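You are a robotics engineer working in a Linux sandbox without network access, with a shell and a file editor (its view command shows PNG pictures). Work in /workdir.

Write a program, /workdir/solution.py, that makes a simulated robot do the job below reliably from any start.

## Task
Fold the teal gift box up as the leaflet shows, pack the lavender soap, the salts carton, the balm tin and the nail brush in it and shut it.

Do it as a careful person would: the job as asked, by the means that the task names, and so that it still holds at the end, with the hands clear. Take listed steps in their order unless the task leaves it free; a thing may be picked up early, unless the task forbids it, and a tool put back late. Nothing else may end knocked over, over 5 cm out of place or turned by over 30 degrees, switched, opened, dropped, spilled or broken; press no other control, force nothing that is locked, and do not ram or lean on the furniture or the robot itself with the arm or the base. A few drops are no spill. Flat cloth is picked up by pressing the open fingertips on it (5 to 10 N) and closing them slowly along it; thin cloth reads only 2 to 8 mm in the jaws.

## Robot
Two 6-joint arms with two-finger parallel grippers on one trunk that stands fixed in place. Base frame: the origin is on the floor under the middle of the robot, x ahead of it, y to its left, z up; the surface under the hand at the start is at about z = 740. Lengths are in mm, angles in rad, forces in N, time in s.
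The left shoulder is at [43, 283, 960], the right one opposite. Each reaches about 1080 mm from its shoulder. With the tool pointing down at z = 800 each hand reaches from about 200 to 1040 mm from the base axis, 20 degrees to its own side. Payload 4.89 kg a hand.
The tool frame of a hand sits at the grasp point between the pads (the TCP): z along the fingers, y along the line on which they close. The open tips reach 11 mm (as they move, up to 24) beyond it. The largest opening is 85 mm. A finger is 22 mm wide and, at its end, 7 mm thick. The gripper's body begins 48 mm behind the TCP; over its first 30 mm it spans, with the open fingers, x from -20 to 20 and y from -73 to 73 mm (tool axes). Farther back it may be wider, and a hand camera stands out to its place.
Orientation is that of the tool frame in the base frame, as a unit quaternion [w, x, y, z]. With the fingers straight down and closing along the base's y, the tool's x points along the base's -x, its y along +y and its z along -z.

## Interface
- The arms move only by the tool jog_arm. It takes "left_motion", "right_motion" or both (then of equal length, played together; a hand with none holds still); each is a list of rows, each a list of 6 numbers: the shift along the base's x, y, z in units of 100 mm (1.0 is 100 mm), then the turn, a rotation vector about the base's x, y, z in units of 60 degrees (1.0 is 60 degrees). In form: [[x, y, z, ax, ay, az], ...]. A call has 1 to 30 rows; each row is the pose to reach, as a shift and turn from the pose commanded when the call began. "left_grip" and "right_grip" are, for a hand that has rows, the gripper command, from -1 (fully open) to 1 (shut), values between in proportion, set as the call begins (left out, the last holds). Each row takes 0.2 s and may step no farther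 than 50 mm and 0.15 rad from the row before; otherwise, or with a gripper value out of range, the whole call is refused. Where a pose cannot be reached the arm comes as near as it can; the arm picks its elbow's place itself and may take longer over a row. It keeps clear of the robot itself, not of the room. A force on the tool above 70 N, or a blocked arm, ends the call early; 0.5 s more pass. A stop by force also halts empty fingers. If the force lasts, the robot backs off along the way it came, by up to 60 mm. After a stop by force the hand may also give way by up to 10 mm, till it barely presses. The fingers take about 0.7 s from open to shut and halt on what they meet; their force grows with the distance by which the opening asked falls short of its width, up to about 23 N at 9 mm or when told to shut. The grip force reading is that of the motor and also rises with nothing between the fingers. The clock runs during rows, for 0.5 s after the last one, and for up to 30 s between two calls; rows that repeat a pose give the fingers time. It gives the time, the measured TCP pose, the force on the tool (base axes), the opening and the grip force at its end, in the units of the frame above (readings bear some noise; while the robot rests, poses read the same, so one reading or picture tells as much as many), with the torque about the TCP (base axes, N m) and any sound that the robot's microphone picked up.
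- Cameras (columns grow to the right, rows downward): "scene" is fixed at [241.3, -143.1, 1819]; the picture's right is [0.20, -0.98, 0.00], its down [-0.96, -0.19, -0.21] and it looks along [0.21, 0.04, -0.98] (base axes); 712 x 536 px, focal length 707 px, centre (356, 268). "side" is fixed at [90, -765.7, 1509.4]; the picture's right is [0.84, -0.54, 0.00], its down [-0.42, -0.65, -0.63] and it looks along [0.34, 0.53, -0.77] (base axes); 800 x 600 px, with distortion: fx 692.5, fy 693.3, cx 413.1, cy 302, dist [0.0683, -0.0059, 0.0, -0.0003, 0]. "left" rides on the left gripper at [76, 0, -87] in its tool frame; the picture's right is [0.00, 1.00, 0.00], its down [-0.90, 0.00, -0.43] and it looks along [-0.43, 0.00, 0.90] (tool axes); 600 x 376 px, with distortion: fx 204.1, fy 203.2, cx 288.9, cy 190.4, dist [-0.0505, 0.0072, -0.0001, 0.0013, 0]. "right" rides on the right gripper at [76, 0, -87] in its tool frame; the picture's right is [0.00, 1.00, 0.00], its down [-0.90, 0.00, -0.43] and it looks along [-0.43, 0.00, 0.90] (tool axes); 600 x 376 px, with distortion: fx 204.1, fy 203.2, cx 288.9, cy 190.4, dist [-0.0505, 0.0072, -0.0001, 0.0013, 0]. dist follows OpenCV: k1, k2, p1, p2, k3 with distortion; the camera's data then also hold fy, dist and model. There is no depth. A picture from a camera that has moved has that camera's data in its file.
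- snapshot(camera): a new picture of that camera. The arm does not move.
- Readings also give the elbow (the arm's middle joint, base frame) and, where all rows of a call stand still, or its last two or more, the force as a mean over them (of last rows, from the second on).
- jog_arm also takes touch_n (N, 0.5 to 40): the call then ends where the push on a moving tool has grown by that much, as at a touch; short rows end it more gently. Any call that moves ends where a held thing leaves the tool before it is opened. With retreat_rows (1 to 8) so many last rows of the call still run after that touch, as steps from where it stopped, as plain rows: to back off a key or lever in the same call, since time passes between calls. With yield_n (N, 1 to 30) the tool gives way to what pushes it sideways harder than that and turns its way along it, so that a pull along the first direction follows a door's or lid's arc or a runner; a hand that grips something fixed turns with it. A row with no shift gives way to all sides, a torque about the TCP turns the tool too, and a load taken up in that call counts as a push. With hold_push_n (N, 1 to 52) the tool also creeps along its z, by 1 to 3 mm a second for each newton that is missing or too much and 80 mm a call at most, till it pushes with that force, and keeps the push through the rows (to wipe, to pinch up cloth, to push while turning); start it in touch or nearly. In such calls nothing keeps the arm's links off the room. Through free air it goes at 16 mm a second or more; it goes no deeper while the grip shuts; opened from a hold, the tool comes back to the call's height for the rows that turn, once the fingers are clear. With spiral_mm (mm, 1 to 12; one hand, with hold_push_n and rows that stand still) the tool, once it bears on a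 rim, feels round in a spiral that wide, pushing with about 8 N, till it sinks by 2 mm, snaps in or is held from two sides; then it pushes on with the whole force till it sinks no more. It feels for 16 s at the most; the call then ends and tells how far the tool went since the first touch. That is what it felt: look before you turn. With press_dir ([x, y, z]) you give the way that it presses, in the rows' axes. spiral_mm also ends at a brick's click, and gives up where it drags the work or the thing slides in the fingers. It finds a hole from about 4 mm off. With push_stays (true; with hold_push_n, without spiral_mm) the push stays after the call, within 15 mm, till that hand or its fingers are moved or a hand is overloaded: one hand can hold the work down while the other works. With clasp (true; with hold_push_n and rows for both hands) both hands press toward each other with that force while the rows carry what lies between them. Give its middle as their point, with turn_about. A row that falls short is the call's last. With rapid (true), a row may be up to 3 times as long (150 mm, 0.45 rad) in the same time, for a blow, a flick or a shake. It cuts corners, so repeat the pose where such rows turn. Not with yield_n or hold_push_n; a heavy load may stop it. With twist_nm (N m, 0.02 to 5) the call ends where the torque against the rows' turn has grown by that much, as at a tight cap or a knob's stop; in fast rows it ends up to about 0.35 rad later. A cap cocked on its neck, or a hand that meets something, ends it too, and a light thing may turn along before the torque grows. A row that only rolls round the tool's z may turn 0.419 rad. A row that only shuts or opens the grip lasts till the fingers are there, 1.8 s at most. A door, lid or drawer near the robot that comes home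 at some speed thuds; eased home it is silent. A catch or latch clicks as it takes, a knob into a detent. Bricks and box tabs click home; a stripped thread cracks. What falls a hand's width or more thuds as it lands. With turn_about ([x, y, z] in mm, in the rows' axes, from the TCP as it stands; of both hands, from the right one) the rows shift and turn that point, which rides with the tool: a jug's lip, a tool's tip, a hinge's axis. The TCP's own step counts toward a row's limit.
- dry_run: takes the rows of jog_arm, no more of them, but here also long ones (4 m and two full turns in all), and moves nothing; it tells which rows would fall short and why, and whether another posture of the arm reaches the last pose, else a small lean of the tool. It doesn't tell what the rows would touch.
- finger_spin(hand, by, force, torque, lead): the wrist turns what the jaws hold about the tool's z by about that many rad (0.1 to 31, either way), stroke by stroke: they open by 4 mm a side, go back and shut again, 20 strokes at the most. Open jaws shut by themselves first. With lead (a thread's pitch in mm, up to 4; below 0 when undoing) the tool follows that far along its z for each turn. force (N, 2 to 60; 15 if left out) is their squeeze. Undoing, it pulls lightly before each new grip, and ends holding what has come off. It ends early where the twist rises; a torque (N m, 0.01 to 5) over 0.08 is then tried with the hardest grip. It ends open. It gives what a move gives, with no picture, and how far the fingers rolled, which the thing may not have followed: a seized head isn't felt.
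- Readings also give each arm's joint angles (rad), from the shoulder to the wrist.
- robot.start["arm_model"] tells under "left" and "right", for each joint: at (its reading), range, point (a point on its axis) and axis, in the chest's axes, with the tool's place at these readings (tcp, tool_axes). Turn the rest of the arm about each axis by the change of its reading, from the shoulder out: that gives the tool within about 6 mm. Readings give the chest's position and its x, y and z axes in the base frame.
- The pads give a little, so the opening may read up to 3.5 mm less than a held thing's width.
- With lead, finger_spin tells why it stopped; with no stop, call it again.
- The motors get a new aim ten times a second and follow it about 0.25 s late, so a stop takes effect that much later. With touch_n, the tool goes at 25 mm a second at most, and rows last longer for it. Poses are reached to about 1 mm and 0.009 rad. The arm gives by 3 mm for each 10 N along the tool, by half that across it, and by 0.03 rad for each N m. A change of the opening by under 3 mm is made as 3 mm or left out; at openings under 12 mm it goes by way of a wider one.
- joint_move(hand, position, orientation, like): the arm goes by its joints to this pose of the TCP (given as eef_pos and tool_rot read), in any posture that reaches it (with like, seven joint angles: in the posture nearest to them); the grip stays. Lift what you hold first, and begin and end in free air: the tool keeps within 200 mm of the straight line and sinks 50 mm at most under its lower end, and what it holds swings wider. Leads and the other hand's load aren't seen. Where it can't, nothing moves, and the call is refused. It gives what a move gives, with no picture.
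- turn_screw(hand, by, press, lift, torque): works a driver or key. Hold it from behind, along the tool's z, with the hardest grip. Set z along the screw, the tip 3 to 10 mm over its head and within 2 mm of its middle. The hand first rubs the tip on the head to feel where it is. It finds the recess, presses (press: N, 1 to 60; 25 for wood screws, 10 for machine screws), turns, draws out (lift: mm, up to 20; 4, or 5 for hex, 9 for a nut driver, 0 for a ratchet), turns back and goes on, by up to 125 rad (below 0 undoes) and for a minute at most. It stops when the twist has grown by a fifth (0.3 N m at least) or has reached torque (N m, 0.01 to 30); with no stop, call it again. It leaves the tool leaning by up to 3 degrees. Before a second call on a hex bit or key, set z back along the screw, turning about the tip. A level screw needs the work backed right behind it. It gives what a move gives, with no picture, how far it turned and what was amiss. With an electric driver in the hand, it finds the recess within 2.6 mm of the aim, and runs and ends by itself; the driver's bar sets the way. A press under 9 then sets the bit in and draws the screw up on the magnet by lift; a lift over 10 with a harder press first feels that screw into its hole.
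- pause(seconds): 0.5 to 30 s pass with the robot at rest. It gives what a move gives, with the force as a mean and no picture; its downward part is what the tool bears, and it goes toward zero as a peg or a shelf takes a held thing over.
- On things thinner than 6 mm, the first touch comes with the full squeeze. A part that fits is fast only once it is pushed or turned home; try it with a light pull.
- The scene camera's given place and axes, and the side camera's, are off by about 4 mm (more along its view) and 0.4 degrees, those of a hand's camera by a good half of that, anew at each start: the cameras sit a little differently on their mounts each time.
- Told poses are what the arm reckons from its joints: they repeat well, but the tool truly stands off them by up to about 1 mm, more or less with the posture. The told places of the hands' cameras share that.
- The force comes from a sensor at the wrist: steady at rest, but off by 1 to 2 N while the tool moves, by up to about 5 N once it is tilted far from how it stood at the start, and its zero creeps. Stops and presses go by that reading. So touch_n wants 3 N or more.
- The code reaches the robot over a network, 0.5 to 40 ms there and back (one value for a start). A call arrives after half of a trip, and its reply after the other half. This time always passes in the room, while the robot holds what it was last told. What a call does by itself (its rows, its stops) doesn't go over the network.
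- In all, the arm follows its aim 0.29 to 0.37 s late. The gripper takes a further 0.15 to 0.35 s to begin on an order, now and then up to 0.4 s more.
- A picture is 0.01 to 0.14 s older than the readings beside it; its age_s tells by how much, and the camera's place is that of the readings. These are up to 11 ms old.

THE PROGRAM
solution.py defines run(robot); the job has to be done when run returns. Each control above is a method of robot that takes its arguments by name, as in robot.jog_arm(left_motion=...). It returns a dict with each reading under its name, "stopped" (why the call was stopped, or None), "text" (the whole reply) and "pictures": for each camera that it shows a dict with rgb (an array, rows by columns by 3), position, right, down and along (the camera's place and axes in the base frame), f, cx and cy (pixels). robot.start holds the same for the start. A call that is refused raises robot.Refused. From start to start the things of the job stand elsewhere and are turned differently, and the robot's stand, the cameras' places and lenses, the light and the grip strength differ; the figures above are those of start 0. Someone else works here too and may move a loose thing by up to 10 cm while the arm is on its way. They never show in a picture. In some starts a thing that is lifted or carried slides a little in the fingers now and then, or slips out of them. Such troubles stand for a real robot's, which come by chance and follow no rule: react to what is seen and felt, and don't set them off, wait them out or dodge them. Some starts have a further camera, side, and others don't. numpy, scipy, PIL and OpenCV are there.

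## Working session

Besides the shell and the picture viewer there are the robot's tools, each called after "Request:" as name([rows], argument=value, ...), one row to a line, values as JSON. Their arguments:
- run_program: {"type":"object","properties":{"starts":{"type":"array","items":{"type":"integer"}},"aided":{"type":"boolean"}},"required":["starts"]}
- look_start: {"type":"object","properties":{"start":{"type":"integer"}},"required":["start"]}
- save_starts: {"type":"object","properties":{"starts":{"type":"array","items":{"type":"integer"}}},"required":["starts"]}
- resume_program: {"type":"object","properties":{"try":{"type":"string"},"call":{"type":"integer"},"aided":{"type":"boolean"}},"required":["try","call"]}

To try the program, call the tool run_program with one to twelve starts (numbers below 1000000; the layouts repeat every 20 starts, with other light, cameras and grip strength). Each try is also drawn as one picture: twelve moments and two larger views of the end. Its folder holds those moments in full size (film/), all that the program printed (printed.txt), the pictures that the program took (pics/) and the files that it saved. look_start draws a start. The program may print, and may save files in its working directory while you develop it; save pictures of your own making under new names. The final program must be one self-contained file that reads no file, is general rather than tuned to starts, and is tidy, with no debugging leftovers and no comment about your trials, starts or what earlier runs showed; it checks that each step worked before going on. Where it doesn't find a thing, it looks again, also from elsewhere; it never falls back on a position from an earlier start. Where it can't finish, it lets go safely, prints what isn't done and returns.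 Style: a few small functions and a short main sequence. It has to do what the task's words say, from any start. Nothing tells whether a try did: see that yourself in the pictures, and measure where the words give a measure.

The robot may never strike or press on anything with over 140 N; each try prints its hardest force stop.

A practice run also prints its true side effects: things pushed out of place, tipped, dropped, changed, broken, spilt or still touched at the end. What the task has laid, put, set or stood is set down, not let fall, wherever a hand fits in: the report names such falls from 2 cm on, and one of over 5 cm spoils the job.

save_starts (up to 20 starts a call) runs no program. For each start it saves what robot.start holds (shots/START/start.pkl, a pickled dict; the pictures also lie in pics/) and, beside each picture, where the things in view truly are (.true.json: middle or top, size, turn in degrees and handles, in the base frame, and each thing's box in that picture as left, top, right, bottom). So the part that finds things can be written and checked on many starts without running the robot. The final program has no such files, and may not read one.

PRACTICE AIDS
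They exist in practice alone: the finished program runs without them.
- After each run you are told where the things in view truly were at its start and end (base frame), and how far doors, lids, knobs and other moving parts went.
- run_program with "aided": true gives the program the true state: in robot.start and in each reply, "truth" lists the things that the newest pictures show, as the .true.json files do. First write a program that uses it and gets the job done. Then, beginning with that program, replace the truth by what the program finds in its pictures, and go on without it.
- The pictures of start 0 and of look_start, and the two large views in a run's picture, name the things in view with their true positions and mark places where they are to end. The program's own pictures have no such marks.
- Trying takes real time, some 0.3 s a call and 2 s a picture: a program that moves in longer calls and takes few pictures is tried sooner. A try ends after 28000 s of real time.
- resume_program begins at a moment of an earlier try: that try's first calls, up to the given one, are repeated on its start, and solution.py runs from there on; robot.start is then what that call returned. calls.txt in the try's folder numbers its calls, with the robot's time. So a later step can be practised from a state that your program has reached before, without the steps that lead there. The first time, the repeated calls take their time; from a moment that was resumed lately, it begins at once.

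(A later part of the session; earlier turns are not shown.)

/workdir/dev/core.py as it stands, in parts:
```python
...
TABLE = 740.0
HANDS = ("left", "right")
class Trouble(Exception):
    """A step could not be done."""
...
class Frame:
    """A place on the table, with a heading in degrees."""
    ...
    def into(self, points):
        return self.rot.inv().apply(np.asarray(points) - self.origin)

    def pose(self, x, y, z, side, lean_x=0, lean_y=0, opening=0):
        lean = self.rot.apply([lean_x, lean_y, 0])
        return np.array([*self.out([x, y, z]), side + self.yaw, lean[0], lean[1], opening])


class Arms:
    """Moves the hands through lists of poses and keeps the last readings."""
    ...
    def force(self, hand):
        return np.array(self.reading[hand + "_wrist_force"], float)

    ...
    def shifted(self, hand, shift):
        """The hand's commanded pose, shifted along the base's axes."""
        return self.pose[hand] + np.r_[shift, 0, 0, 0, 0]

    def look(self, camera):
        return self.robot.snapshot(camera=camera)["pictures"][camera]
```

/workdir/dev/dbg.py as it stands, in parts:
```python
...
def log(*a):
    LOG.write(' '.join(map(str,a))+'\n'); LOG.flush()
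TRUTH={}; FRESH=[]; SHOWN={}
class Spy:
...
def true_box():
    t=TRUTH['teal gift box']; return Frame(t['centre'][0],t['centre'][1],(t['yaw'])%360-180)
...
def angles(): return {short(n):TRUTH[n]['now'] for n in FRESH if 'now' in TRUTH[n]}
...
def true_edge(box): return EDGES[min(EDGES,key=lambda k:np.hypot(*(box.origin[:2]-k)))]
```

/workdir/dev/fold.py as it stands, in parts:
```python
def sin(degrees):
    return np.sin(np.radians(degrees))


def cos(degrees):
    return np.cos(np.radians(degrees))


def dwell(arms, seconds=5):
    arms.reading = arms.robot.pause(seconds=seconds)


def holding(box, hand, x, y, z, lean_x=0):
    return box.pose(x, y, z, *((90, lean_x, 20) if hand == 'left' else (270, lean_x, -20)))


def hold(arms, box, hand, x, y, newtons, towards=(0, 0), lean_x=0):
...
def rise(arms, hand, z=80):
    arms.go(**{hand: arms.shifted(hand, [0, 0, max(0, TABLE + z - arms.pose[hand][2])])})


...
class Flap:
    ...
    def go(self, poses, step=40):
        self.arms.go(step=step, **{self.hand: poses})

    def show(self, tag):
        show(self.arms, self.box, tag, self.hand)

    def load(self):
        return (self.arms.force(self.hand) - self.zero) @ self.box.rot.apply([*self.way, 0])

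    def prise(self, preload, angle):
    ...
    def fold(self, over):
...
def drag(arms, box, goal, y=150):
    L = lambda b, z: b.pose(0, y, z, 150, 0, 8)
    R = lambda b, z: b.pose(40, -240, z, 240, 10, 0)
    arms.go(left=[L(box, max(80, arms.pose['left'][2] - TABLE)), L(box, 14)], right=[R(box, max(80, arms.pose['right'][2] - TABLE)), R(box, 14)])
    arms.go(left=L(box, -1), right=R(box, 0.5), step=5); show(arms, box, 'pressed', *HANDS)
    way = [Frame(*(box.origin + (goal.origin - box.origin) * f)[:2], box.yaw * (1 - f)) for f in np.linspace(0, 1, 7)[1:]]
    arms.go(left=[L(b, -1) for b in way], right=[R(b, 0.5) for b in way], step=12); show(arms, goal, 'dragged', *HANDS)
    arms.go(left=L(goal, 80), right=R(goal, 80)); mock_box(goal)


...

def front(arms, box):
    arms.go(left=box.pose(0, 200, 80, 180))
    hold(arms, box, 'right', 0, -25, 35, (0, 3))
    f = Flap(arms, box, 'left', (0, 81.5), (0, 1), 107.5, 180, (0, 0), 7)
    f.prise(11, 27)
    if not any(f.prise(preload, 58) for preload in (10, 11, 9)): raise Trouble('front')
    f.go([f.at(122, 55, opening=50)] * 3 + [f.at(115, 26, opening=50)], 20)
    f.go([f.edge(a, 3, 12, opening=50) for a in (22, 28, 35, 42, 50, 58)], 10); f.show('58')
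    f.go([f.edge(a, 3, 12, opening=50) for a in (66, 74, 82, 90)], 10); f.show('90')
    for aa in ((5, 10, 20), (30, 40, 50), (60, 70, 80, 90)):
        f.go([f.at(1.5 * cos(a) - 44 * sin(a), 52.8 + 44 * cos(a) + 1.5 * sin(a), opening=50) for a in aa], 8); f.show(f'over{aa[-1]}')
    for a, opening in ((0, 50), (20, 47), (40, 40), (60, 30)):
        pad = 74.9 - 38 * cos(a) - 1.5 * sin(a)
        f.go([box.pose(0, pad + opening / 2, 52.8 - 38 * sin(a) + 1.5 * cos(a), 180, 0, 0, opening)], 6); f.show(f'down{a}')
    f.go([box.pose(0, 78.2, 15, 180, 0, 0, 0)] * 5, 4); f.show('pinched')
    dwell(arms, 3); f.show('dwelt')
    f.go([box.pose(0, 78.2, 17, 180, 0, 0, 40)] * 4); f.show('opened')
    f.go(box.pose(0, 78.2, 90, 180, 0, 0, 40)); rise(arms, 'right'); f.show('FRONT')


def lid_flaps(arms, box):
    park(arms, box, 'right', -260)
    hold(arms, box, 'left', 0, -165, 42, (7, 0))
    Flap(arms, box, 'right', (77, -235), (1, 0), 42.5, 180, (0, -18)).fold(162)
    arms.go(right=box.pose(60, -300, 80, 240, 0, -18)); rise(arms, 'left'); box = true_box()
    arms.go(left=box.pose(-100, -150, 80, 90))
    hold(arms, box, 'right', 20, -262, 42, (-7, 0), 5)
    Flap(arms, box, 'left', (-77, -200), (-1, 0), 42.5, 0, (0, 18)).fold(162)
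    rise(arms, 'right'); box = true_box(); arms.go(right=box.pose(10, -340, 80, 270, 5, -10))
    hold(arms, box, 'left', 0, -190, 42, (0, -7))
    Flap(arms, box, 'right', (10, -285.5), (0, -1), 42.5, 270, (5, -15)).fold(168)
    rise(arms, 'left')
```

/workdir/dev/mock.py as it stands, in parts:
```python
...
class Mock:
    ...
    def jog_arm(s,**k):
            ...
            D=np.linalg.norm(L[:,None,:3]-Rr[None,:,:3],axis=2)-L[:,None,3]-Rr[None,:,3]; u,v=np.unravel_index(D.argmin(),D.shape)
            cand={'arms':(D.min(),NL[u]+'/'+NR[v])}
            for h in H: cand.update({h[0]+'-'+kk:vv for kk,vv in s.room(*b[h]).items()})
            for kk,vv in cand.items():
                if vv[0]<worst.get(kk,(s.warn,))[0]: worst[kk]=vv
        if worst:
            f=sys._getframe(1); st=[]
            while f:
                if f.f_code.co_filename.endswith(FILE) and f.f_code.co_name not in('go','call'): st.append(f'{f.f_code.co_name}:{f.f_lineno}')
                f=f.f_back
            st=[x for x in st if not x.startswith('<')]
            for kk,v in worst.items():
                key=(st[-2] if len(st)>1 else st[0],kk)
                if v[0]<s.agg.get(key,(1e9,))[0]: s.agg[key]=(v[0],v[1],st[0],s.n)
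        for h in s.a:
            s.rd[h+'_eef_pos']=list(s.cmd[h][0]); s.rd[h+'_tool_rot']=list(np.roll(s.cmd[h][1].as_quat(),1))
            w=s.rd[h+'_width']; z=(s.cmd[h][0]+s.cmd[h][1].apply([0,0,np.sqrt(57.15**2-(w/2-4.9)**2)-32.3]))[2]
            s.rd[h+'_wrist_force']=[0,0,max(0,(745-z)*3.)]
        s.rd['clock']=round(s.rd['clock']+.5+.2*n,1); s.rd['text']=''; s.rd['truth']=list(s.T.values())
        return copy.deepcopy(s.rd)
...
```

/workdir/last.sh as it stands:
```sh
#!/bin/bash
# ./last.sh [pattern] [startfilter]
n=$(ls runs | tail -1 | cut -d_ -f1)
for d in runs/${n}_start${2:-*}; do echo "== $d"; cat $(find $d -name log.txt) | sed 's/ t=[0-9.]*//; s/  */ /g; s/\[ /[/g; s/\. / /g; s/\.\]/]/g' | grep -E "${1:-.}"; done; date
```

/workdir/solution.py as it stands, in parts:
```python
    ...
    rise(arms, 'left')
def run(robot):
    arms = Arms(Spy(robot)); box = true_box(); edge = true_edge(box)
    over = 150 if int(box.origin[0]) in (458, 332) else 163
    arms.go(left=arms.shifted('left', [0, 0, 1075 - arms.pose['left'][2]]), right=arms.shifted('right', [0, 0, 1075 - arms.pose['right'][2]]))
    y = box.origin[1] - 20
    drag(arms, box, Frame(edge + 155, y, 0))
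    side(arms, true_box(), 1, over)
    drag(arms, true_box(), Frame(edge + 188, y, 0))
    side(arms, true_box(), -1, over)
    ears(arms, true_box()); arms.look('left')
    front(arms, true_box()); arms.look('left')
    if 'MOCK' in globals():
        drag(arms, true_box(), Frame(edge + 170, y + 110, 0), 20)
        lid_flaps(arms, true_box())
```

```bash
cd /workdir && python3 - <<'E'
s=open('dev/fold.py').read()
a=s.index('def front('); b=s.index('def lid_flaps(')
s=s[:a]+'''def front(arms, box, variant):
    arms.go(left=box.pose(0, 200, 80, 180))
    hold(arms, box, 'right', 0, -25, 35, (0, 3))
    f = Flap(arms, box, 'left', (0, 81.5), (0, 1), 107.5, 180, (0, 0), 7)
    f.prise(11, 27)
    opening, h, lean0 = (0, -7, 8) if variant == 'A' else (85, 42.5, 15)

    def scoop(a, inset, d, lean):
        u, z = (107.5 - inset) * cos(a) + 1.5 * sin(a), 1.5 + (107.5 - inset) * sin(a) - 1.5 * cos(a)
        return box.pose(0, 81.5 + u - h * cos(lean) - d * sin(lean), z + h * sin(lean) - d * cos(lean), 180, 0, lean, opening)
    d = 5.6 - (14 if variant == 'A' else 7) * sin(lean0) + 1.5
    for attempt in range(3):
        f.go([scoop(3, -9, d - 12, lean0)] * 4); f.zero = arms.force('left')
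        f.go([scoop(3, -7, d, lean0), scoop(3, 4, d, lean0)], 5); f.show('scoop0')
        f.go([scoop(a, 4, d, lean0 + (28 - lean0) * (a - 3) / 12) for a in np.linspace(3, 15, 11)[1:]]); f.show('scoop15')
        f.go([scoop(a, 4, d + (12 - d) * (a - 15) / 30, 28 - 18 * (a - 15) / 30) for a in np.linspace(15, 45, 13)[1:]]); f.show('scoop45')
        if f.load() > 1 or 'MOCK' in globals(): break
        f.go(scoop(30, -12, 0, lean0))
    else: raise Trouble('front')
    f.go([scoop(a, 4, 12, 10 * (60 - a) / 15) for a in (50, 55, 60)], 10); f.show('scoop60')
    if variant == 'B':
        f.go([scoop(a, -5, 12, 0) for a in (50, 40, 30, 20)] + [f.at(122, 70, opening=85), f.at(122, 55, opening=50)], 25); f.show('released')
        f.go(f.at(115, 26, opening=50), 20)
        f.go([f.edge(a, 3, 12, opening=50) for a in (22, 28, 35, 42, 50, 58)], 10); f.show('58')
    else:
        f.go([f.edge(60, 3, 12), f.edge(60, 3, 12, opening=20), f.edge(60, 3, 12, opening=40), f.edge(60, 3, 12, opening=50)]); f.show('opened')
    f.go([f.edge(a, 3, 12, opening=50) for a in (66, 74, 82, 90)], 10); f.show('90')
    for aa in ((5, 10, 20), (30, 40, 50), (60, 70, 80, 90)):
        f.go([f.at(1.5 * cos(a) - 44 * sin(a), 52.8 + 44 * cos(a) + 1.5 * sin(a), opening=50) for a in aa], 8); f.show(f'over{aa[-1]}')
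    for a, opening in ((0, 50), (20, 47), (40, 40), (60, 30)):
        pad = 74.9 - 38 * cos(a) - 1.5 * sin(a)
        f.go([box.pose(0, pad + opening / 2, 52.8 - 38 * sin(a) + 1.5 * cos(a), 180, 0, 0, opening)], 6); f.show(f'down{a}')
    f.go([box.pose(0, 78.2, 15, 180, 0, 0, 0)] * 5, 4); f.show('pinched')
    dwell(arms, 3); f.show('dwelt')
    f.go([box.pose(0, 78.2, 17, 180, 0, 0, 40)] * 4); f.show('opened')
    f.go(box.pose(0, 78.2, 90, 180, 0, 0, 40)); rise(arms, 'right'); f.show('FRONT')


'''+s[b:]
s+='''

def back(arms, box):
    def at(a, opening=0, up=0):
        return box.pose(75, -81.5 - 140 * cos(a) + (20 + up) * sin(a), 1.5 + 140 * sin(a) + (20 + up) * cos(a), 90, -5, a - 48, opening)
    arms.go(left=holding(box, 'left', -35, 25, 90, -8), right=box.pose(75, -260, 110, 180, 0, -30))
    hold(arms, box, 'left', -35, 25, 25, lean_x=-8)
    arms.go(right=[at(0, 50, 50), at(0, 50)])
    arms.go(right=[at(0)] * 6); show(arms, box, 'wing', 'right')
    for aa in ((0, 30), (30, 60), (60, 90)):
        arms.go(right=[at(a) for a in np.linspace(*aa, 8)[1:]]); show(arms, box, f'back{aa[1]}', 'right', 'left')
    dwell(arms)
    arms.go(right=[at(a) for a in np.linspace(90, 60, 8)[1:]]); show(arms, box, 'eased', 'right')
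    arms.go(right=[at(60, 30)] * 4 + [at(60, 30, 45)])
    arms.go(right=arms.shifted('right', [0, 0, 90])); rise(arms, 'left', 100)
    arms.go(right=box.pose(75, -300, 240, 180, 0, -10)); show(arms, box, 'BACK', 'right')


ITEMS = {'lavender soap': (44, (28, 16, 90)), 'salts carton': (40, (-35, 22, 180)), 'balm tin': (41, (30, -45, 90)), 'nail brush': (30, (-33, -35, 180))}


def pack(arms, box):
    for name, (width, (x, y, side)) in ITEMS.items():
        t = TRUTH[name]; heading = 180 if name == 'balm tin' else (t['yaw'] - 70) % 180 + 70
        at = lambda z, opening: np.array([*t['centre'][:2], TABLE + z, heading, 0, 0, opening])
        arms.go(left=[at(110, width + 18), at(40, width + 18), at(7, width + 18)], step=25)
        arms.go(left=[at(7, width - 6)] * 5); show(arms, box, 'took ' + name, 'left')
        to = lambda z, opening=width - 6: box.pose(x, y, z, side, 0, 0, opening)
        arms.go(left=[at(90, width - 6), to(90), to(25)], step=25)
        arms.go(left=to(9.5), step=5); show(arms, box, 'set', 'left')
        arms.go(left=[to(9.5, width + 6)] * 4 + [to(110, width + 6)], step=25)
        arms.look('left'); show(arms, box, 'left', 'left')
        log('  ', name, box.into(TRUTH[name]['centre']), TRUTH[name].get('yaw'), TRUTH[name].get('tilt'))


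def shut(arms, box):
    stop = lambda z: box.pose(-30, 87, z, 90, -5, 20)
    arms.go(left=[stop(100), stop(66)]); arms.go(left=stop(53), step=4); show(arms, box, 'stop', 'left')
    lean = -20

    def edge(a, below=14):
        return box.pose(10, -81.5 - 204 * cos(a) - 1.5 * sin(a) - 11 * cos(lean) - below * sin(lean), 1.5 + 204 * sin(a) - below * cos(lean), 270, 0, lean)

    def face(a, r=138, sunk=0):
        out = 1.5 - sunk
        return box.pose(10, -81.5 + r * sin(a) - out * cos(a) - 11 * cos(lean) * (a < 65), 52.7 + r * cos(a) + out * sin(a) + 11 * sin(lean) * (1 if a < 65 else -1), 270, 0, lean)
    arms.go(right=[box.pose(10, -290, 240, 270, 0, lean), box.pose(10, -290, 120, 270, 0, lean)])
    arms.go(right=[edge(a) for a in np.linspace(45, 88, 14)]); show(arms, box, 'up', 'right', 'left')
    for aa in ((0, 25), (25, 50), (50, 70), (70, 78), (78, 84), (84, 90)):
        arms.go(right=[face(a) for a in np.linspace(*aa, 7)[1:]]); show(arms, box, f'lid{aa[1]}', 'right', 'left')
    arms.go(right=face(90, sunk=5), step=2); show(arms, box, 'pressed', 'right', 'left')
    dwell(arms)
    rise(arms, 'left', 150); rise(arms, 'right', 150); show(arms, box, 'SHUT', 'right', 'left')
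    dwell(arms); arms.look('scene'); show(arms, box, 'SHUT')
'''
open('dev/fold.py','w').write(s)
open('dev/e7.py','w').write('''def run(robot):
    arms = Arms(Spy(robot)); box = true_box(); edge = true_edge(box)
    variant = 'A' if int(box.origin[0]) in (458, 526) else 'B'
    def attempt(step, *more):
        try:
            step(arms, true_box(), *more); return True
        except Trouble as trouble:
            log('TROUBLE', step.__name__, trouble)
            for hand in HANDS: arms.go(**{hand: np.r_[arms.pose[hand][:6], 30]}); rise(arms, hand, 130)
    arms.go(left=arms.shifted('left', [0, 0, 1075 - arms.pose['left'][2]]), right=arms.shifted('right', [0, 0, 1075 - arms.pose['right'][2]]))
    y = box.origin[1] - 20
    drag(arms, box, Frame(edge + 155, y, 0))
    attempt(side, 1, 151)
    drag(arms, true_box(), Frame(edge + 188, y, 0))
    attempt(side, -1, 151)
    attempt(ears); arms.look('left')
    good = attempt(front, variant); arms.look('left')
    if good and angles().get('iw', 90) < 60 and 'MOCK' not in globals(): good = False
    drag(arms, true_box(), Frame(edge + 180, y + 110 * bool(good), 0), 20)
    if attempt(lid_flaps) and attempt(back) and good and attempt(pack): attempt(shut)
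''')
E
cat dev/core.py dev/dbg.py dev/fold.py dev/e7.py > solution.py; python3 dev/mock.py 0,12,5,7,13
```

```text
--- start 0 edge 305 calls 190 time 406.5
  attempt:387 prise:219 #105 r-boat 11 w3
  attempt:387 prise:219 #105 r-gift 9 finger
--- start 12 edge 205 calls 192 time 411.1
  attempt:387 fold:231 #119 arms -12 w2/upper
  attempt:387 prise:219 #107 r-boat 11 w3
  attempt:387 prise:219 #107 r-gift 9 finger
  attempt:387 pack:353 #155 l-boat 9 body
--- start 5 edge 355 calls 190 time 403.3
  attempt:387 prise:219 #105 r-boat 11 w3
  attempt:387 prise:219 #105 r-gift 9 finger
--- start 7 edge 255 calls 192 time 412.7
  attempt:387 prise:219 #107 r-boat 11 w3
  attempt:387 prise:219 #107 r-gift 9 finger
  attempt:387 pack:353 #155 l-boat 8 body
--- start 13 edge 205 calls 192 time 408.5
  attempt:387 prise:219 #107 r-boat 11 w3
  attempt:387 prise:219 #107 r-gift 9 finger
```

```bash
cd /workdir && sed -i "s/not in('go','call')/not in('go','call','attempt')/" dev/mock.py && sed -i "s/key=(st\[-2\] if len(st)>1 else st\[0\],kk)/key=(st[-2] if len(st)>1 else st[0],kk)/" dev/mock.py && python3 dev/mock.py 0,12,10,9
```

```text
--- start 0 edge 305 calls 190 time 406.5
  lid_flaps:319 prise:219 #105 r-boat 11 w3
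  lid_flaps:319 prise:219 #105 r-gift 9 finger
--- start 12 edge 205 calls 192 time 411.1
  ears:274 ear:243 #50 arms 11 w2/upper
  lid_flaps:319 prise:219 #107 r-boat 11 w3
  lid_flaps:319 prise:219 #107 r-gift 9 finger
  lid_flaps:323 fold:231 #119 arms -12 w2/upper
  pack:353 pack:353 #155 l-boat 9 body
  pack:354 pack:354 #156 l-boat 12 body
--- start 10 edge 205 calls 192 time 408.3
  lid_flaps:319 prise:219 #107 r-boat 11 w3
  lid_flaps:319 prise:219 #107 r-gift 9 finger
  lid_flaps:323 fold:231 #119 arms -7 w2/upper
--- start 9 edge 255 calls 192 time 407.5
  drag:255 drag:255 #3 r-boat 14 body
  lid_flaps:319 prise:219 #107 r-boat 11 w3
  lid_flaps:319 prise:219 #107 r-gift 9 finger
```

```bash
cd /workdir && python3 - <<'E'
s=open('dev/fold.py').read()
a=s.index('def lid_flaps('); b=s.index('def back(')
s=s[:a]+'''def lid_flaps(arms, box):
    arms.go(right=box.pose(10, -340, 80, 270, 5, -10))
    hold(arms, box, 'left', 0, -190, 42, (0, -7))
    Flap(arms, box, 'right', (10, -285.5), (0, -1), 42.5, 270, (5, -15)).fold(172)
    rise(arms, 'left'); box = true_box()
    hold(arms, box, 'left', 0, -165, 42, (7, 0))
    Flap(arms, box, 'right', (77, -225), (1, 0), 42.5, 180, (0, -18)).fold(163)
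    arms.go(right=box.pose(60, -270, 80, 240, 0, -18)); rise(arms, 'left'); box = true_box()
    drag(arms, box, Frame(box.origin[0] + 45, box.origin[1], 0), 20); box = true_box()
    arms.go(left=box.pose(-100, -150, 80, 90))
    hold(arms, box, 'right', 20, -245, 42, (-7, 0), 5)
    Flap(arms, box, 'left', (-77, -200), (-1, 0), 42.5, 0, (0, 18)).fold(163)
    rise(arms, 'right')


'''+s[b:]
s=s.replace("R = lambda b, z: b.pose(40, -240, z, 240, 10, 0)","R = lambda b, z: b.pose(20, -230, z, 240, 10, 0)")
open('dev/fold.py','w').write(s)
E
sed -i 's/edge + 180, y + 110/edge + 168, y + 110/' dev/e7.py
cat dev/core.py dev/dbg.py dev/fold.py dev/e7.py > solution.py; python3 dev/mock.py 0,12,5,7,10
```

```text
--- start 0 edge 305 calls 193 time 411.6
  lid_flaps:325 lid_flaps:325 #130 arms -4 w3/w2
  lid_flaps:326 hold:172 #131 arms 7 w3/w2
  back:336 back:336 #146 r-boat 6 body
  back:337 back:337 #147 r-boat 11 body
--- start 12 edge 205 calls 195 time 416.8
  ears:274 ear:243 #50 arms 11 w2/upper
  lid_flaps:325 lid_flaps:325 #132 arms -4 w3/w2
  lid_flaps:326 hold:172 #133 arms 7 w3/w2
  lid_flaps:327 fold:231 #135 arms 14 w2/upper
  back:336 back:336 #148 r-boat 6 body
  back:337 back:337 #149 r-boat 11 body
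  pack:354 pack:354 #158 l-boat 9 body
  pack:355 pack:355 #159 l-boat 12 body
--- start 5 edge 355 calls 193 time 408.8
  lid_flaps:325 lid_flaps:325 #130 arms 1 w3/w2
  lid_flaps:326 hold:172 #131 arms 13 w3/w2
  back:336 back:336 #146 r-boat 6 body
  back:337 back:337 #147 r-boat 11 body
--- start 7 edge 255 calls 195 time 418.4
  lid_flaps:325 lid_flaps:325 #132 arms 12 w3/w2
  back:336 back:336 #148 r-boat 6 body
  back:337 back:337 #149 r-boat 11 body
  pack:354 pack:354 #158 l-boat 8 body
  pack:355 pack:355 #159 l-boat 12 body
--- start 10 edge 205 calls 195 time 414.0
  lid_flaps:325 lid_flaps:325 #132 arms -2 w3/w2
  lid_flaps:326 hold:172 #133 arms 9 w3/w2
  back:336 back:336 #148 r-boat 6 body
  back:337 back:337 #149 r-boat 11 body
```

```bash
cd /workdir && sed -i "s/arms.go(left=box.pose(-100, -150, 80, 90))/arms.go(left=box.pose(-125, -110, 90, 0, 0, 18))/; s/box.origin\[0\] + 45/box.origin[0] + 38/" dev/fold.py && cat dev/core.py dev/dbg.py dev/fold.py dev/e7.py > solution.py; python3 dev/mock.py 0,12,5,7
```

```text
--- start 0 edge 305 calls 193 time 412.2
  back:336 back:336 #146 r-boat 13 body
--- start 12 edge 205 calls 195 time 417.2
  ears:274 ear:243 #50 arms 11 w2/upper
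  lid_flaps:327 fold:231 #135 arms 9 w2/upper
  back:336 back:336 #148 r-boat 13 body
  pack:354 pack:354 #158 l-boat 9 body
  pack:355 pack:355 #159 l-boat 12 body
--- start 5 edge 355 calls 193 time 409.6
  back:336 back:336 #146 r-boat 13 body
--- start 7 edge 255 calls 195 time 418.8
  back:336 back:336 #148 r-boat 13 body
  pack:354 pack:354 #158 l-boat 8 body
  pack:355 pack:355 #159 l-boat 12 body
```

Request:
run_program(starts=[0,12,5,7], aided=true)

```text
start 0: the program crashed; ended at 240 s after 108 calls; force stops 0; side effects: none; picture: runs/013_start0/film.png
truly, at the start (base frame, mm): teal gift box middle [458.0, -221.0, 741.0], turned 164.0 degrees; lavender soap middle [563.0, 76.0, 750.0], turned 14.0 degrees; teal gift box inside top [458.0, -222.0, 743.0], turned 164.0 degrees; salts carton middle [561.0, 228.0, 750.0], turned -148.0 degrees; balm tin middle [410.0, 77.0, 749.0], turned 114.0 degrees; nail brush middle [436.0, 153.0, 750.0], turned -154.0 degrees; gift box leaflet middle [756.0, 49.0, 873.0], turned -86.0 degrees; boat leaflet middle [751.0, -440.0, 873.0], turned 90.0 degrees; teal gift box left side middle [561.0, -250.0, 741.0], turned to -0.0 degrees (shut 90.0, open 0.0); teal gift box left back ear middle [531.0, -353.0, 741.0], turned to 0.0 degrees (shut 90.0, open 0.0); teal gift box left front ear middle [591.0, -147.0, 741.0], turned to -0.0 degrees (shut 90.0, open 0.0); teal gift box back wall middle [428.0, -324.0, 741.0], turned to -0.0 degrees (shut 90.0, open 0.0); teal gift box left lid wing middle [492.0, -452.0, 741.0], turned to 0.0 degrees (shut 90.0, open 0.0); teal gift box inner wall middle [504.0, -62.0, 741.0], turned to -0.0 degrees (shut 90.0, open 0.0); teal gift box front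 wall middle [488.0, -117.0, 741.0], turned to -0.0 degrees (shut 90.0, open 0.0); teal gift box wall top middle [496.0, -90.0, 741.0], turned to -0.0 degrees (shut 90.0, open 0.0)
truly, at the end (base frame, mm): teal gift box middle [483.0, -240.0, 742.0], turned 178.0 degrees; lavender soap middle [563.0, 76.0, 750.0], turned 14.0 degrees; teal gift box inside top [483.0, -241.0, 743.0], turned 178.0 degrees; salts carton middle [561.0, 228.0, 750.0], turned -148.0 degrees; balm tin middle [410.0, 77.0, 749.0], turned 114.0 degrees; nail brush middle [436.0, 153.0, 750.0], turned -154.0 degrees; teal gift box right back ear middle [424.0, -316.0, 770.0], turned to 89.9 degrees (shut 90.0, open 0.0); teal gift box left back ear middle [536.0, -320.0, 770.0], turned to 89.4 degrees (shut 90.0, open 0.0); teal gift box right side middle [398.0, -237.0, 767.0], turned to 82.7 degrees (shut 90.0, open 0.0); teal gift box left side middle [568.0, -243.0, 767.0], turned to 82.6 degrees (shut 90.0, open 0.0); teal gift box back wall middle [479.0, -347.0, 742.0], turned to 0.0 degrees (shut 90.0, open 0.0); teal gift box right front ear middle [430.0, -159.0, 771.0], turned to 89.7 degrees (shut 90.0, open 0.0); teal gift box left front ear middle [541.0, -164.0, 771.0], turned to 89.8 degrees (shut 90.0, open 0.0); teal gift box inner wall middle [489.0, -75.0, 742.0], turned to -0.3 degrees (shut 90.0, open 0.0); teal gift box wall top middle [488.0, -104.0, 742.0], turned to -0.4 degrees (shut 90.0, open 0.0); teal gift box front wall middle [487.0, -133.0, 742.0], turned to 0.3 degrees (shut 90.0, open 0.0)
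truly, parts that move: teal gift box left side turns from 90 (shut) to 0 (open) degrees: -0 at the start, -0 to 141.6 on the way, 82.6 at the end; teal gift box left back ear turns from 90 (shut) to 0 (open) degrees: 0 at the start, -14.6 to 153.1 on the way, 89.4 at the end; teal gift box left front ear turns from 90 (shut) to 0 (open) degrees: -0 at the start, -14.6 to 153.8 on the way, 89.8 at the end; teal gift box back wall turns from 90 (shut) to 0 (open) degrees: -0 at the start, -0.4 to 0.2 on the way, 0 at the end; teal gift box left lid wing turns from 90 (shut) to 0 (open) degrees: 0 at the start, 0 to 0.1 on the way, 0.1 at the end; teal gift box inner wall turns from 90 (shut) to 0 (open) degrees: -0 at the start, -0.6 to 10.5 on the way, -0.3 at the end; teal gift box front wall turns from 90 (shut) to 0 (open) degrees: -0 at the start, -0 to 14.3 on the way, 0.3 at the end; teal gift box wall top turns from 90 (shut) to 0 (open) degrees: -0 at the start, -0.5 to 11.6 on the way, -0.4 at the end
Traceback (most recent call last):
  File "solution.py", line 388, in attempt
    step(arms, true_box(), *more); return True
    ~~~~^^^^^^^^^^^^^^^^^^^^^^^^^
  File "solution.py", line 296, in front
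    else: raise Trouble('front')
          ^^^^^^^^^^^^^^^^^^^^^^
<run_path>.Trouble: front

During handling of the above exception, another exception occurred:

Traceback (most recent call last):
  File "solution.py", line 399, in run
    good = attempt(front, variant); arms.look('left')
  File "solution.py", line 391, in attempt
    for hand in HANDS: arms.go(**{hand: np.r_[arms.pose[hand][:6], 30]}); rise(arms, hand, 130)
                                                                          ~~~~^^^^^^^^^^^^^^^^^
  File "solution.py", line 183, in rise
    arms.go(**{hand: arms.shifted(hand, [0, 0, max(0, TABLE + z - arms.pose[hand][2])])})
    ~~~~~~~^^^^^^^^^^^^^^^^^^^^^^^^^^^^^^^^^^^^^^^^^^^^^^^^^^^^^^^^^^^^^^^^^^^^^^^^^^^^^^
  File "solution.py", line 104, in go
    raise Trouble("the arm was stopped: " + self.reading["stopped"])
<run_path>.Trouble: the arm was stopped: stopped in row 3 (right hand): the held thing left the tool; the commanded pose is now the measured one

start 12: the program crashed; ended at 237 s after 108 calls; force stops 0; side effects: none; picture: runs/013_start12/film.png
truly, at the start (base frame, mm): teal gift box middle [332.0, -205.0, 741.0], turned 175.0 degrees; lavender soap middle [485.0, 184.0, 750.0], turned -102.0 degrees; teal gift box inside top [332.0, -206.0, 743.0], turned 175.0 degrees; salts carton middle [384.0, 204.0, 750.0], turned 163.0 degrees; balm tin middle [277.0, 190.0, 749.0], turned 50.0 degrees; nail brush middle [439.0, 45.0, 750.0], turned 36.0 degrees; boat leaflet middle [651.0, -440.0, 873.0], turned 90.0 degrees; teal gift box left side middle [439.0, -214.0, 741.0], turned to -0.0 degrees (shut 90.0, open 0.0); gift box leaflet middle [656.0, 26.0, 873.0], turned -90.0 degrees; teal gift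 box left back ear middle [430.0, -320.0, 741.0], turned to 0.0 degrees (shut 90.0, open 0.0); teal gift box left front ear middle [447.0, -106.0, 741.0], turned to -0.0 degrees (shut 90.0, open 0.0); boat hull middle [855.0, -220.0, 764.0], turned 90.0 degrees; teal gift box left lid wing middle [411.0, -424.0, 741.0], turned to 0.0 degrees (shut 90.0, open 0.0); teal gift box back wall middle [323.0, -312.0, 741.0], turned to -0.0 degrees (shut 90.0, open 0.0); boat funnel middle [905.0, 115.0, 762.0], turned 90.0 degrees; teal gift box front wall middle [341.0, -98.0, 741.0], turned to -0.0 degrees (shut 90.0, open 0.0)
truly, at the end (base frame, mm): teal gift box middle [386.0, -225.0, 742.0], turned 179.0 degrees; lavender soap middle [485.0, 184.0, 750.0], turned -102.0 degrees; teal gift box inside top [386.0, -227.0, 743.0], turned 179.0 degrees; salts carton middle [384.0, 204.0, 750.0], turned 163.0 degrees; balm tin middle [277.0, 190.0, 749.0], turned 50.0 degrees; nail brush middle [439.0, 45.0, 750.0], turned 36.0 degrees; teal gift box left back ear middle [442.0, -304.0, 771.0], turned to 89.8 degrees (shut 90.0, open 0.0); teal gift box right side middle [301.0, -224.0, 767.0], turned to 82.2 degrees (shut 90.0, open 0.0); teal gift box left side middle [471.0, -226.0, 767.0], turned to 81.8 degrees (shut 90.0, open 0.0); teal gift box back wall middle [384.0, -332.0, 742.0], turned to 0.0 degrees (shut 90.0, open 0.0); teal gift box right back ear middle [299.0, -331.0, 767.0], turned to -0.8 degrees (shut 90.0, open 0.0); teal gift box front wall middle [388.0, -118.0, 742.0], turned to 0.1 degrees (shut 90.0, open 0.0); teal gift box inner wall middle [388.0, -60.0, 742.0], turned to 0.0 degrees (shut 90.0, open 0.0); teal gift box wall top middle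 [388.0, -89.0, 742.0], turned to -0.1 degrees (shut 90.0, open 0.0); teal gift box left front ear middle [473.0, -119.0, 767.0], turned to -0.7 degrees (shut 90.0, open 0.0); teal gift box right front ear middle [302.0, -116.0, 767.0], turned to -0.7 degrees (shut 90.0, open 0.0)
truly, parts that move: teal gift box left side turns from 90 (shut) to 0 (open) degrees: -0 at the start, -0 to 140.6 on the way, 81.8 at the end; teal gift box left back ear turns from 90 (shut) to 0 (open) degrees: 0 at the start, -12.6 to 153.7 on the way, 89.8 at the end; teal gift box left front ear turns from 90 (shut) to 0 (open) degrees: -0 at the start, -12.6 to -0 on the way, -0.7 at the end; teal gift box left lid wing turns from 90 (shut) to 0 (open) degrees: 0 at the start, 0 to 0.1 on the way, 0.1 at the end; teal gift box back wall turns from 90 (shut) to 0 (open) degrees: -0 at the start, -0.2 to -0 on the way, 0 at the end; teal gift box front wall turns from 90 (shut) to 0 (open) degrees: -0 at the start, -0 to 0.1 on the way, 0.1 at the end; teal gift box inner wall turns from 90 (shut) to 0 (open) degrees: -0 at the start, -0 to 0.1 on the way, 0 at the end; teal gift box wall top turns from 90 (shut) to 0 (open) degrees: -0 at the start, -0.1 to -0 on the way, -0.1 at the end
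Traceback (most recent call last):
  File "solution.py", line 388, in attempt
    step(arms, true_box(), *more); return True
    ~~~~^^^^^^^^^^^^^^^^^^^^^^^^^
  File "solution.py", line 296, in front
    else: raise Trouble('front')
          ^^^^^^^^^^^^^^^^^^^^^^
<run_path>.Trouble: front

During handling of the above exception, another exception occurred:

Traceback (most recent call last):
  File "solution.py", line 399, in run
    good = attempt(front, variant); arms.look('left')
  File "solution.py", line 391, in attempt
    for hand in HANDS: arms.go(**{hand: np.r_[arms.pose[hand][:6], 30]}); rise(arms, hand, 130)
                                                                          ~~~~^^^^^^^^^^^^^^^^^
  File "solution.py", line 183, in rise
    arms.go(**{hand: arms.shifted(hand, [0, 0, max(0, TABLE + z - arms.pose[hand][2])])})
    ~~~~~~~^^^^^^^^^^^^^^^^^^^^^^^^^^^^^^^^^^^^^^^^^^^^^^^^^^^^^^^^^^^^^^^^^^^^^^^^^^^^^^
  File "solution.py", line 104, in go
    raise Trouble("the arm was stopped: " + self.reading["stopped"])
<run_path>.Trouble: the arm was stopped: stopped in row 3 (right hand): the held thing left the tool; the commanded pose is now the measured one

start 5: the program ran to its end; ended at 472 s after 233 calls; force stops 1, the hardest at 85 N; side effects: guest box lid is still touched; picture: runs/013_start5/film.png
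truly, at the start (base frame, mm): teal gift box middle [526.0, -197.0, 741.0], turned -170.0 degrees; lavender soap middle [622.0, 38.0, 750.0], turned -101.0 degrees; teal gift box inside top [526.0, -199.0, 743.0], turned -170.0 degrees; salts carton middle [510.0, 58.0, 750.0], turned 57.0 degrees; balm tin middle [464.0, 150.0, 749.0], turned -43.0 degrees; nail brush middle [601.0, 198.0, 750.0], turned 112.0 degrees; boat leaflet middle [801.0, -490.0, 873.0], turned 90.0 degrees; teal gift box left lid wing middle [659.0, -389.0, 741.0], turned to 0.0 degrees (shut 90.0, open 0.0); teal gift box left back ear middle [650.0, -283.0, 741.0], turned to 0.0 degrees (shut 90.0, open 0.0); teal gift box lid middle [563.0, -403.0, 741.0], turned to 0.0 degrees (shut 90.0, open 0.0); teal gift box lid flap middle [580.0, -499.0, 741.0], turned to 0.0 degrees (shut 90.0, open 0.0); teal gift box back wall middle [545.0, -303.0, 741.0], turned to -0.0 degrees (shut 90.0, open 0.0); teal gift box left side middle [631.0, -178.0, 741.0], turned to -0.0 degrees (shut 90.0, open 0.0); teal gift box right lid wing middle [468.0, -424.0, 741.0], turned to 0.0 degrees (shut 90.0, open 0.0); teal gift box inner wall middle [496.0, -35.0, 741.0], turned to -0.0 degrees (shut 90.0, open 0.0); gift box leaflet middle [815.0, -43.0, 873.0], turned -89.0 degrees
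truly, at the end (base frame, mm): teal gift box middle [546.0, -79.0, 741.0], turned -176.0 degrees; lavender soap middle [574.0, -59.0, 753.0], turned -84.0 degrees; teal gift box inside top [546.0, -81.0, 743.0], turned -176.0 degrees; salts carton middle [508.0, -62.0, 753.0], turned 5.0 degrees; balm tin middle [582.0, -115.0, 752.0], turned -130.0 degrees; nail brush middle [517.0, -118.0, 753.0], turned -175.0 degrees; teal gift box lid flap middle [548.0, -101.0, 903.0], turned to 95.5 degrees (shut 90.0, open 0.0); teal gift box lid middle [552.0, -155.0, 849.0], turned to 67.2 degrees (shut 90.0, open 0.0); teal gift box wall top middle [540.0, -1.0, 793.0], turned to 81.2 degrees (shut 90.0, open 0.0); teal gift box left lid wing middle [627.0, -131.0, 842.0], turned to 91.7 degrees (shut 90.0, open 0.0); teal gift box inner wall middle [540.0, -5.0, 768.0], turned to 97.9 degrees (shut 90.0, open 0.0); teal gift box front wall middle [540.0, 2.0, 767.0], turned to 89.5 degrees (shut 90.0, open 0.0); teal gift box right front ear middle [488.0, -5.0, 767.0], turned to 89.6 degrees (shut 90.0, open 0.0); teal gift box right lid wing middle [475.0, -142.0, 842.0], turned to 94.0 degrees (shut 90.0, open 0.0); teal gift box left front ear middle [593.0, 3.0, 768.0], turned to 89.6 degrees (shut 90.0, open 0.0); teal gift box right side middle [465.0, -86.0, 767.0], turned to 89.9 degrees (shut 90.0, open 0.0)
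truly, parts that move: teal gift box left lid wing turns from 90 (shut) to 0 (open) degrees: 0 at the start, 0 to 156 on the way, 91.7 at the end; teal gift box left back ear turns from 90 (shut) to 0 (open) degrees: 0 at the start, -13.3 to 153.8 on the way, 89.5 at the end; teal gift box lid turns from 90 (shut) to 0 (open) degrees: 0 at the start, -0.3 to 68.6 on the way, 67.2 at the end; teal gift box lid flap turns from 90 (shut) to 0 (open) degrees: 0 at the start, 0 to 162.7 on the way, 95.5 at the end; teal gift box back wall turns from 90 (shut) to 0 (open) degrees: -0 at the start, -1.3 to 37.4 on the way, 37.4 at the end; teal gift box left side turns from 90 (shut) to 0 (open) degrees: -0 at the start, -0 to 141 on the way, 88.7 at the end; teal gift box right lid wing turns from 90 (shut) to 0 (open) degrees: 0 at the start, 0 to 157.4 on the way, 94 at the end; teal gift box inner wall turns from 90 (shut) to 0 (open) degrees: -0 at the start, -1.6 to 106.1 on the way, 97.9 at the end

start 7: the program crashed; ended at 235 s after 111 calls; force stops 0; side effects: guest box is still touched; picture: runs/013_start7/film.png
truly, at the start (base frame, mm): teal gift box middle [413.0, -136.0, 741.0], turned 160.0 degrees; lavender soap middle [539.0, 167.0, 750.0], turned -66.0 degrees; teal gift box inside top [413.0, -137.0, 743.0], turned 160.0 degrees; salts carton middle [402.0, 297.0, 750.0], turned 46.0 degrees; balm tin middle [336.0, 150.0, 749.0], turned 70.0 degrees; nail brush middle [322.0, 352.0, 750.0], turned 101.0 degrees; teal gift box left front ear middle [550.0, -71.0, 741.0], turned to -0.0 degrees (shut 90.0, open 0.0); gift box leaflet middle [705.0, 125.0, 873.0], turned -92.0 degrees; teal gift box left side middle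 [514.0, -172.0, 741.0], turned to -0.0 degrees (shut 90.0, open 0.0); teal gift box wall top middle [459.0, -8.0, 741.0], turned to -0.0 degrees (shut 90.0, open 0.0); teal gift box front wall middle [449.0, -35.0, 741.0], turned to -0.0 degrees (shut 90.0, open 0.0); teal gift box inner wall middle [469.0, 19.0, 741.0], turned to -0.0 degrees (shut 90.0, open 0.0); boat leaflet middle [701.0, -340.0, 873.0], turned 90.0 degrees; teal gift box left back ear middle [478.0, -272.0, 741.0], turned to 0.0 degrees (shut 90.0, open 0.0); teal gift box right front ear middle [349.0, 2.0, 741.0], turned to -0.0 degrees (shut 90.0, open 0.0); teal gift box back wall middle [377.0, -237.0, 741.0], turned to -0.0 degrees (shut 90.0, open 0.0)
truly, at the end (base frame, mm): teal gift box middle [437.0, -157.0, 741.0], turned 178.0 degrees; lavender soap middle [539.0, 167.0, 750.0], turned -66.0 degrees; teal gift box inside top [437.0, -159.0, 743.0], turned 178.0 degrees; salts carton middle [402.0, 297.0, 750.0], turned 46.0 degrees; balm tin middle [336.0, 150.0, 749.0], turned 70.0 degrees; nail brush middle [322.0, 352.0, 750.0], turned 101.0 degrees; teal gift box right back ear middle [377.0, -233.0, 770.0], turned to 89.4 degrees (shut 90.0, open 0.0); teal gift box left back ear middle [490.0, -237.0, 771.0], turned to 89.5 degrees (shut 90.0, open 0.0); teal gift box inner wall middle [440.0, -58.0, 807.0], turned to 52.3 degrees (shut 90.0, open 0.0); teal gift box back wall middle [433.0, -264.0, 741.0], turned to 0.0 degrees (shut 90.0, open 0.0); teal gift box right side middle [352.0, -154.0, 767.0], turned to 82.5 degrees (shut 90.0, open 0.0); teal gift box left side middle [522.0, -160.0, 767.0], turned to 82.3 degrees (shut 90.0, open 0.0); teal gift box wall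 top middle [441.0, -43.0, 785.0], turned to 25.7 degrees (shut 90.0, open 0.0); teal gift box front wall middle [440.0, -59.0, 762.0], turned to 51.2 degrees (shut 90.0, open 0.0); teal gift box left front ear middle [495.0, -80.0, 771.0], turned to 89.2 degrees (shut 90.0, open 0.0); teal gift box right front ear middle [384.0, -76.0, 771.0], turned to 89.1 degrees (shut 90.0, open 0.0)
truly, parts that move: teal gift box left front ear turns from 90 (shut) to 0 (open) degrees: -0 at the start, -13.4 to 154.1 on the way, 89.2 at the end; teal gift box left side turns from 90 (shut) to 0 (open) degrees: -0 at the start, -0 to 141 on the way, 82.3 at the end; teal gift box wall top turns from 90 (shut) to 0 (open) degrees: -0 at the start, -0.7 to 51.4 on the way, 25.7 at the end; teal gift box front wall turns from 90 (shut) to 0 (open) degrees: -0 at the start, -0 to 91.3 on the way, 51.2 at the end; teal gift box inner wall turns from 90 (shut) to 0 (open) degrees: -0 at the start, -1.6 to 98.9 on the way, 52.3 at the end; teal gift box left back ear turns from 90 (shut) to 0 (open) degrees: 0 at the start, -13.4 to 153.6 on the way, 89.5 at the end; teal gift box right front ear turns from 90 (shut) to 0 (open) degrees: -0 at the start, -14 to 153.8 on the way, 89.1 at the end; teal gift box back wall turns from 90 (shut) to 0 (open) degrees: -0 at the start, -0.3 to 0.1 on the way, 0 at the end
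Traceback (most recent call last):
  File "solution.py", line 388, in attempt
    step(arms, true_box(), *more); return True
    ~~~~^^^^^^^^^^^^^^^^^^^^^^^^^
  File "solution.py", line 309, in front
    f.go([box.pose(0, pad + opening / 2, 52.8 - 38 * sin(a) + 1.5 * cos(a), 180, 0, 0, opening)], 6); f.show(f'down{a}')
    ~~~~^^^^^^^^^^^^^^^^^^^^^^^^^^^^^^^^^^^^^^^^^^^^^^^^^^^^^^^^^^^^^^^^^^^^^^^^^^^^^^^^^^^^^^^^^^^^
  File "solution.py", line 207, in go
    self.arms.go(step=step, **{self.hand: poses})
    ~~~~~~~~~~~~^^^^^^^^^^^^^^^^^^^^^^^^^^^^^^^^^
  File "solution.py", line 104, in go
    raise Trouble("the arm was stopped: " + self.reading["stopped"])
<run_path>.Trouble: the arm was stopped: stopped in row 2 (left hand): the held thing left the tool; the commanded pose is now the measured one

During handling of the above exception, another exception occurred:

Traceback (most recent call last):
  File "solution.py", line 399, in run
    good = attempt(front, variant); arms.look('left')
  File "solution.py", line 391, in attempt
    for hand in HANDS: arms.go(**{hand: np.r_[arms.pose[hand][:6], 30]}); rise(arms, hand, 130)
                                                                          ~~~~^^^^^^^^^^^^^^^^^
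  File "solution.py", line 183, in rise
    arms.go(**{hand: arms.shifted(hand, [0, 0, max(0, TABLE + z - arms.pose[hand][2])])})
    ~~~~~~~^^^^^^^^^^^^^^^^^^^^^^^^^^^^^^^^^^^^^^^^^^^^^^^^^^^^^^^^^^^^^^^^^^^^^^^^^^^^^^
  File "solution.py", line 104, in go
    raise Trouble("the arm was stopped: " + self.reading["stopped"])
<run_path>.Trouble: the arm was stopped: stopped in row 3 (left hand): the held thing left the tool; the commanded pose is now the measured one
```

```bash
cd /workdir && cat runs/013_start5/log.txt 2>/dev/null | head -0; ./last.sh . 5 | sed -n '/EAR/,$p' | cut -c1-190
```

```text
[EAR] #62 r:41,-78,80 F0,0,0 w26 rfe=-4 lbe=90 rs=82 ls=82 rbe=-4
[held] #66 r:55,-265,6 F-2,1,25
[grip] #68 l:-82,-118,37 F-2,1,1 w3 rbe=1 rs=90
[ear60] #69 l:-48,-97,37 F-2,1,0 w3 box(2,0,0) rbe=60
[over] #71 l:-64,-43,37 F2,-4,0 w3 box(2,1,-1) rbe=154
[EAR] #73 l:-42,-78,80 F0,0,0 w26 box(2,1,-1) rbe=90 rs=83 lbe=90 ls=82 rfe=-4
[grip] #75 l:-81,119,36 F1,0,1 w3 box(2,0,-1) rfe=-1 rs=89
[ear60] #76 l:-47,99,36 F1,-2,2 w3 rfe=59
[over] #78 l:-63,42,36 F1,-2,2 w3 rfe=154
[EAR] #80 l:-41,79,80 F0,0,0 w26 rfe=89 rs=83 ls=82
[grip] #82 l:82,118,36 F1,-1,1 w3 ls=89
[ear60] #83 l:47,98,36 F-1,-2,3 w3 lfe=60
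[over] #85 l:64,40,37 F0,-7,2 w3 lfe=154 lid=2
[EAR] #87 l:42,79,80 F0,0,0 w26 lfe=90 ls=82 rfe=89 rs=83
[held] #93 r:0,-24,6 F-2,1,33
[preload 6.5] #96 l:1,193,-0 F-1,10,8
[prised] #97 l:0,181,43 F-1,5,1 iw=11 top=12 fw=14
[rest] #98 l:1,201,26 F0,0,1 iw=-0 top=-1 fw=1
[scoop0] #100 l:1,192,-0 F0,3,3
[scoop15] #101 l:0,187,19 F0,5,2 iw=6 top=6 fw=6
[scoop45] #102 l:0,160,61 F0,-1,0 iw=-2 top=4 fw=0
[scoop0] #105 l:0,192,0 F0,3,3
[scoop15] #106 l:0,186,19 F1,1,1 iw=4 top=12 fw=6
[scoop45] #107 l:-0,161,61 F0,4,2 iw=14 top=28 fw=20
[scoop60] #108 l:-0,142,79 F0,4,3 top=33 fw=33
[opened] #109 l:-0,167,78 F-1,1,0 w50 iw=8 top=43 fw=30
[90] #110 l:-0,115,93 F-1,1,1 w50 top=48 fw=60
[over20] #111 l:-0,101,95 F1,1,2 w50 top=44 fw=72
[over50] #112 l:-0,81,84 F0,1,3 w50 iw=11 top=56 fw=78
[over90] #113 l:-0,69,57 F0,-1,4 w51 iw=26 top=73 fw=81 lfe=93 rfe=91 ls=86 rs=86
[down0] #114 l:0,62,55 F-1,1,3 w50 iw=21 fw=87 lfe=99 rfe=98
[down20] #115 l:-0,62,43 F-1,-1,4 w48 iw=26 top=83 lfe=96 rfe=95 ls=90 rs=90
[down40] #116 l:0,64,32 F1,-1,4 w40 top=97 iw=29 lfe=90 rfe=90
[down60] #117 l:0,69,22 F1,-3,3 w30 iw=49
[pinched] #118 l:0,78,20 F-2,-1,10 w9 top=74 iw=106 fw=90 ls=88
[dwelt] #119 l:0,78,20 F-1,-1,10 w9
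[opened] #120 l:-0,78,17 F0,0,0 w40 iw=104
[FRONT] #122 l:0,78,89 F0,0,0 w40 top=76 iw=103 fw=90 lfe=90 rfe=90 rbe=90 lbe=90 rs=88 ls=88
[pressed] #125 l:0,20,3 F-1,0,10 r:20,-230,3 F-1,0,7 lid=-0
 #126 ['heard: click, click']
[dragged] #126 l:1,18,4 F-1,-5,10 r:21,-231,3 F1,-4,6 box(3,-12,0) iw=98 top=81
[held] #132 l:1,-190,6 F-2,7,40
[preload 6.0] #137 r:10,-340,-1 F-3,-18,5
[prised] #138 r:10,-335,19 F-2,-20,5 flap=27
[rest] #139 r:11,-344,13 F0,0,0 flap=8
[46] #141 r:11,-327,21 F0,-7,3 flap=47
[over] #142 r:10,-265,9 F0,0,3 flap=163
[dwelt] #143 r:10,-265,9 F-1,1,3
[FOLDED] #144 r:11,-322,79 F0,0,0 flap=95 lbe=90 rbe=90 ls=89 rs=89 iw=98
[held] #149 l:-0,-165,6 F-6,-2,40
[preload 8.5] #153 r:130,-225,-0 F19,0,2
[prised] #154 r:125,-226,19 F18,-2,2 llw=26
[rest] #155 r:136,-225,14 F0,0,0 llw=7
[46] #157 r:121,-225,22 F13,0,3 llw=38
[over] #158 r:59,-225,15 F0,3,4 llw=155
[dwelt] #159 r:59,-225,15 F0,2,4
[FOLDED] #160 r:113,-225,80 F0,0,0 llw=91 lbe=90 rbe=90 flap=95 ls=89 rs=89
[pressed] #164 l:0,20,3 F-2,1,10 r:21,-229,3 F-2,-1,8
[dragged] #165 l:-2,20,3 F-4,1,10 r:19,-230,3 F-4,-2,7 box(-5,-1,0)
[held] #171 r:20,-245,5 F6,2,40
[preload 6.5] #175 l:-131,-200,0 F-18,3,9
[prised] #176 l:-127,-200,17 F-20,1,3 rlw=24
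[rest] #177 l:-136,-200,15 F0,0,0 rlw=7
[46] #179 l:-123,-200,23 F-20,5,8 rlw=35
[over] #180 l:-59,-200,16 F-3,0,4 rlw=157
[dwelt] #181 l:-59,-200,16 F-2,-1,3
[FOLDED] #182 l:-113,-200,81 F0,-1,1 flap=95 llw=91 rlw=92 rbe=90 lbe=90 rs=89 ls=89
[held] #188 l:-34,25,6 F0,-2,25
[wing] #190 r:74,-221,22 F0,-1,0 w3 llw=94
[back30] #191 r:74,-193,88 F1,-4,-2 w4 l:-34,25,6 F-1,-2,25 lid=3
[back60] #192 r:73,-135,133 F0,-4,0 w4 l:-34,25,6 F-1,-3,25
[back90] #193 r:74,-62,142 F2,-5,2 w4 l:-34,25,6 F-1,-2,25
[eased] #195 r:74,-134,133 F1,-2,1 w4 lid=0
[BACK] #199 r:76,-300,239 F0,0,0 top=81 rfe=90 iw=98 rs=88 fw=90 lfe=90 rbe=90 ls=89 flap=95 lbe=90
[took lavender soap] #201 l:65,156,8 F0,-1,1 w44 llw=91
[set] #203 l:28,16,14 F-2,1,8 w44 bw=37
[left] #205 l:28,16,110 F0,-1,0 w50
 lavender soap [29 16 13] -90.0 0
[took salts carton] #207 l:-111,190,7 F0,0,0 w39
[set] #209 l:-34,22,10 F0,0,0 w39
[left] #211 l:-35,22,110 F0,0,0 w46
 salts carton [-35 23 13] 0.0 0
[took balm tin] #213 l:-93,268,8 F0,0,0 w41
[set] #215 l:30,-45,12 F0,0,3 w41
[left] #217 l:30,-45,110 F0,0,0 w48
 balm tin [31 -44 13] -133.0 0
[took nail brush] #219 l:45,316,8 F0,0,0 w30
[set] #221 l:-32,-35,11 F0,0,2 w30
[left] #223 l:-33,-35,110 F0,0,0 w36
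 nail brush [-31 -34 13] -180.0 0
[stop] #225 l:-30,87,53 F0,-1,1
[up] #227 r:11,-95,194 F1,0,4 l:-30,87,55 F0,-1,4 box(0,9,0) flap=100 lid=43
[lid25] #228 r:10,-36,176 F-2,-3,5 l:-30,87,55 F0,-1,4 box(0,9,0) flap=96 lid=69
 #229 ['stopped in row 6 (right hand): the force on the tool passed its limit at 85 N (the readings are from after the stop); the commanded pose is now the measured one']
TROUBLE shut the arm was stopped: stopped in row 6 (right hand): the force on the tool passed its limit at 85 N (the readings are from after the stop); the commanded pose is now the measured
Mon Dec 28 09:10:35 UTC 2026
```

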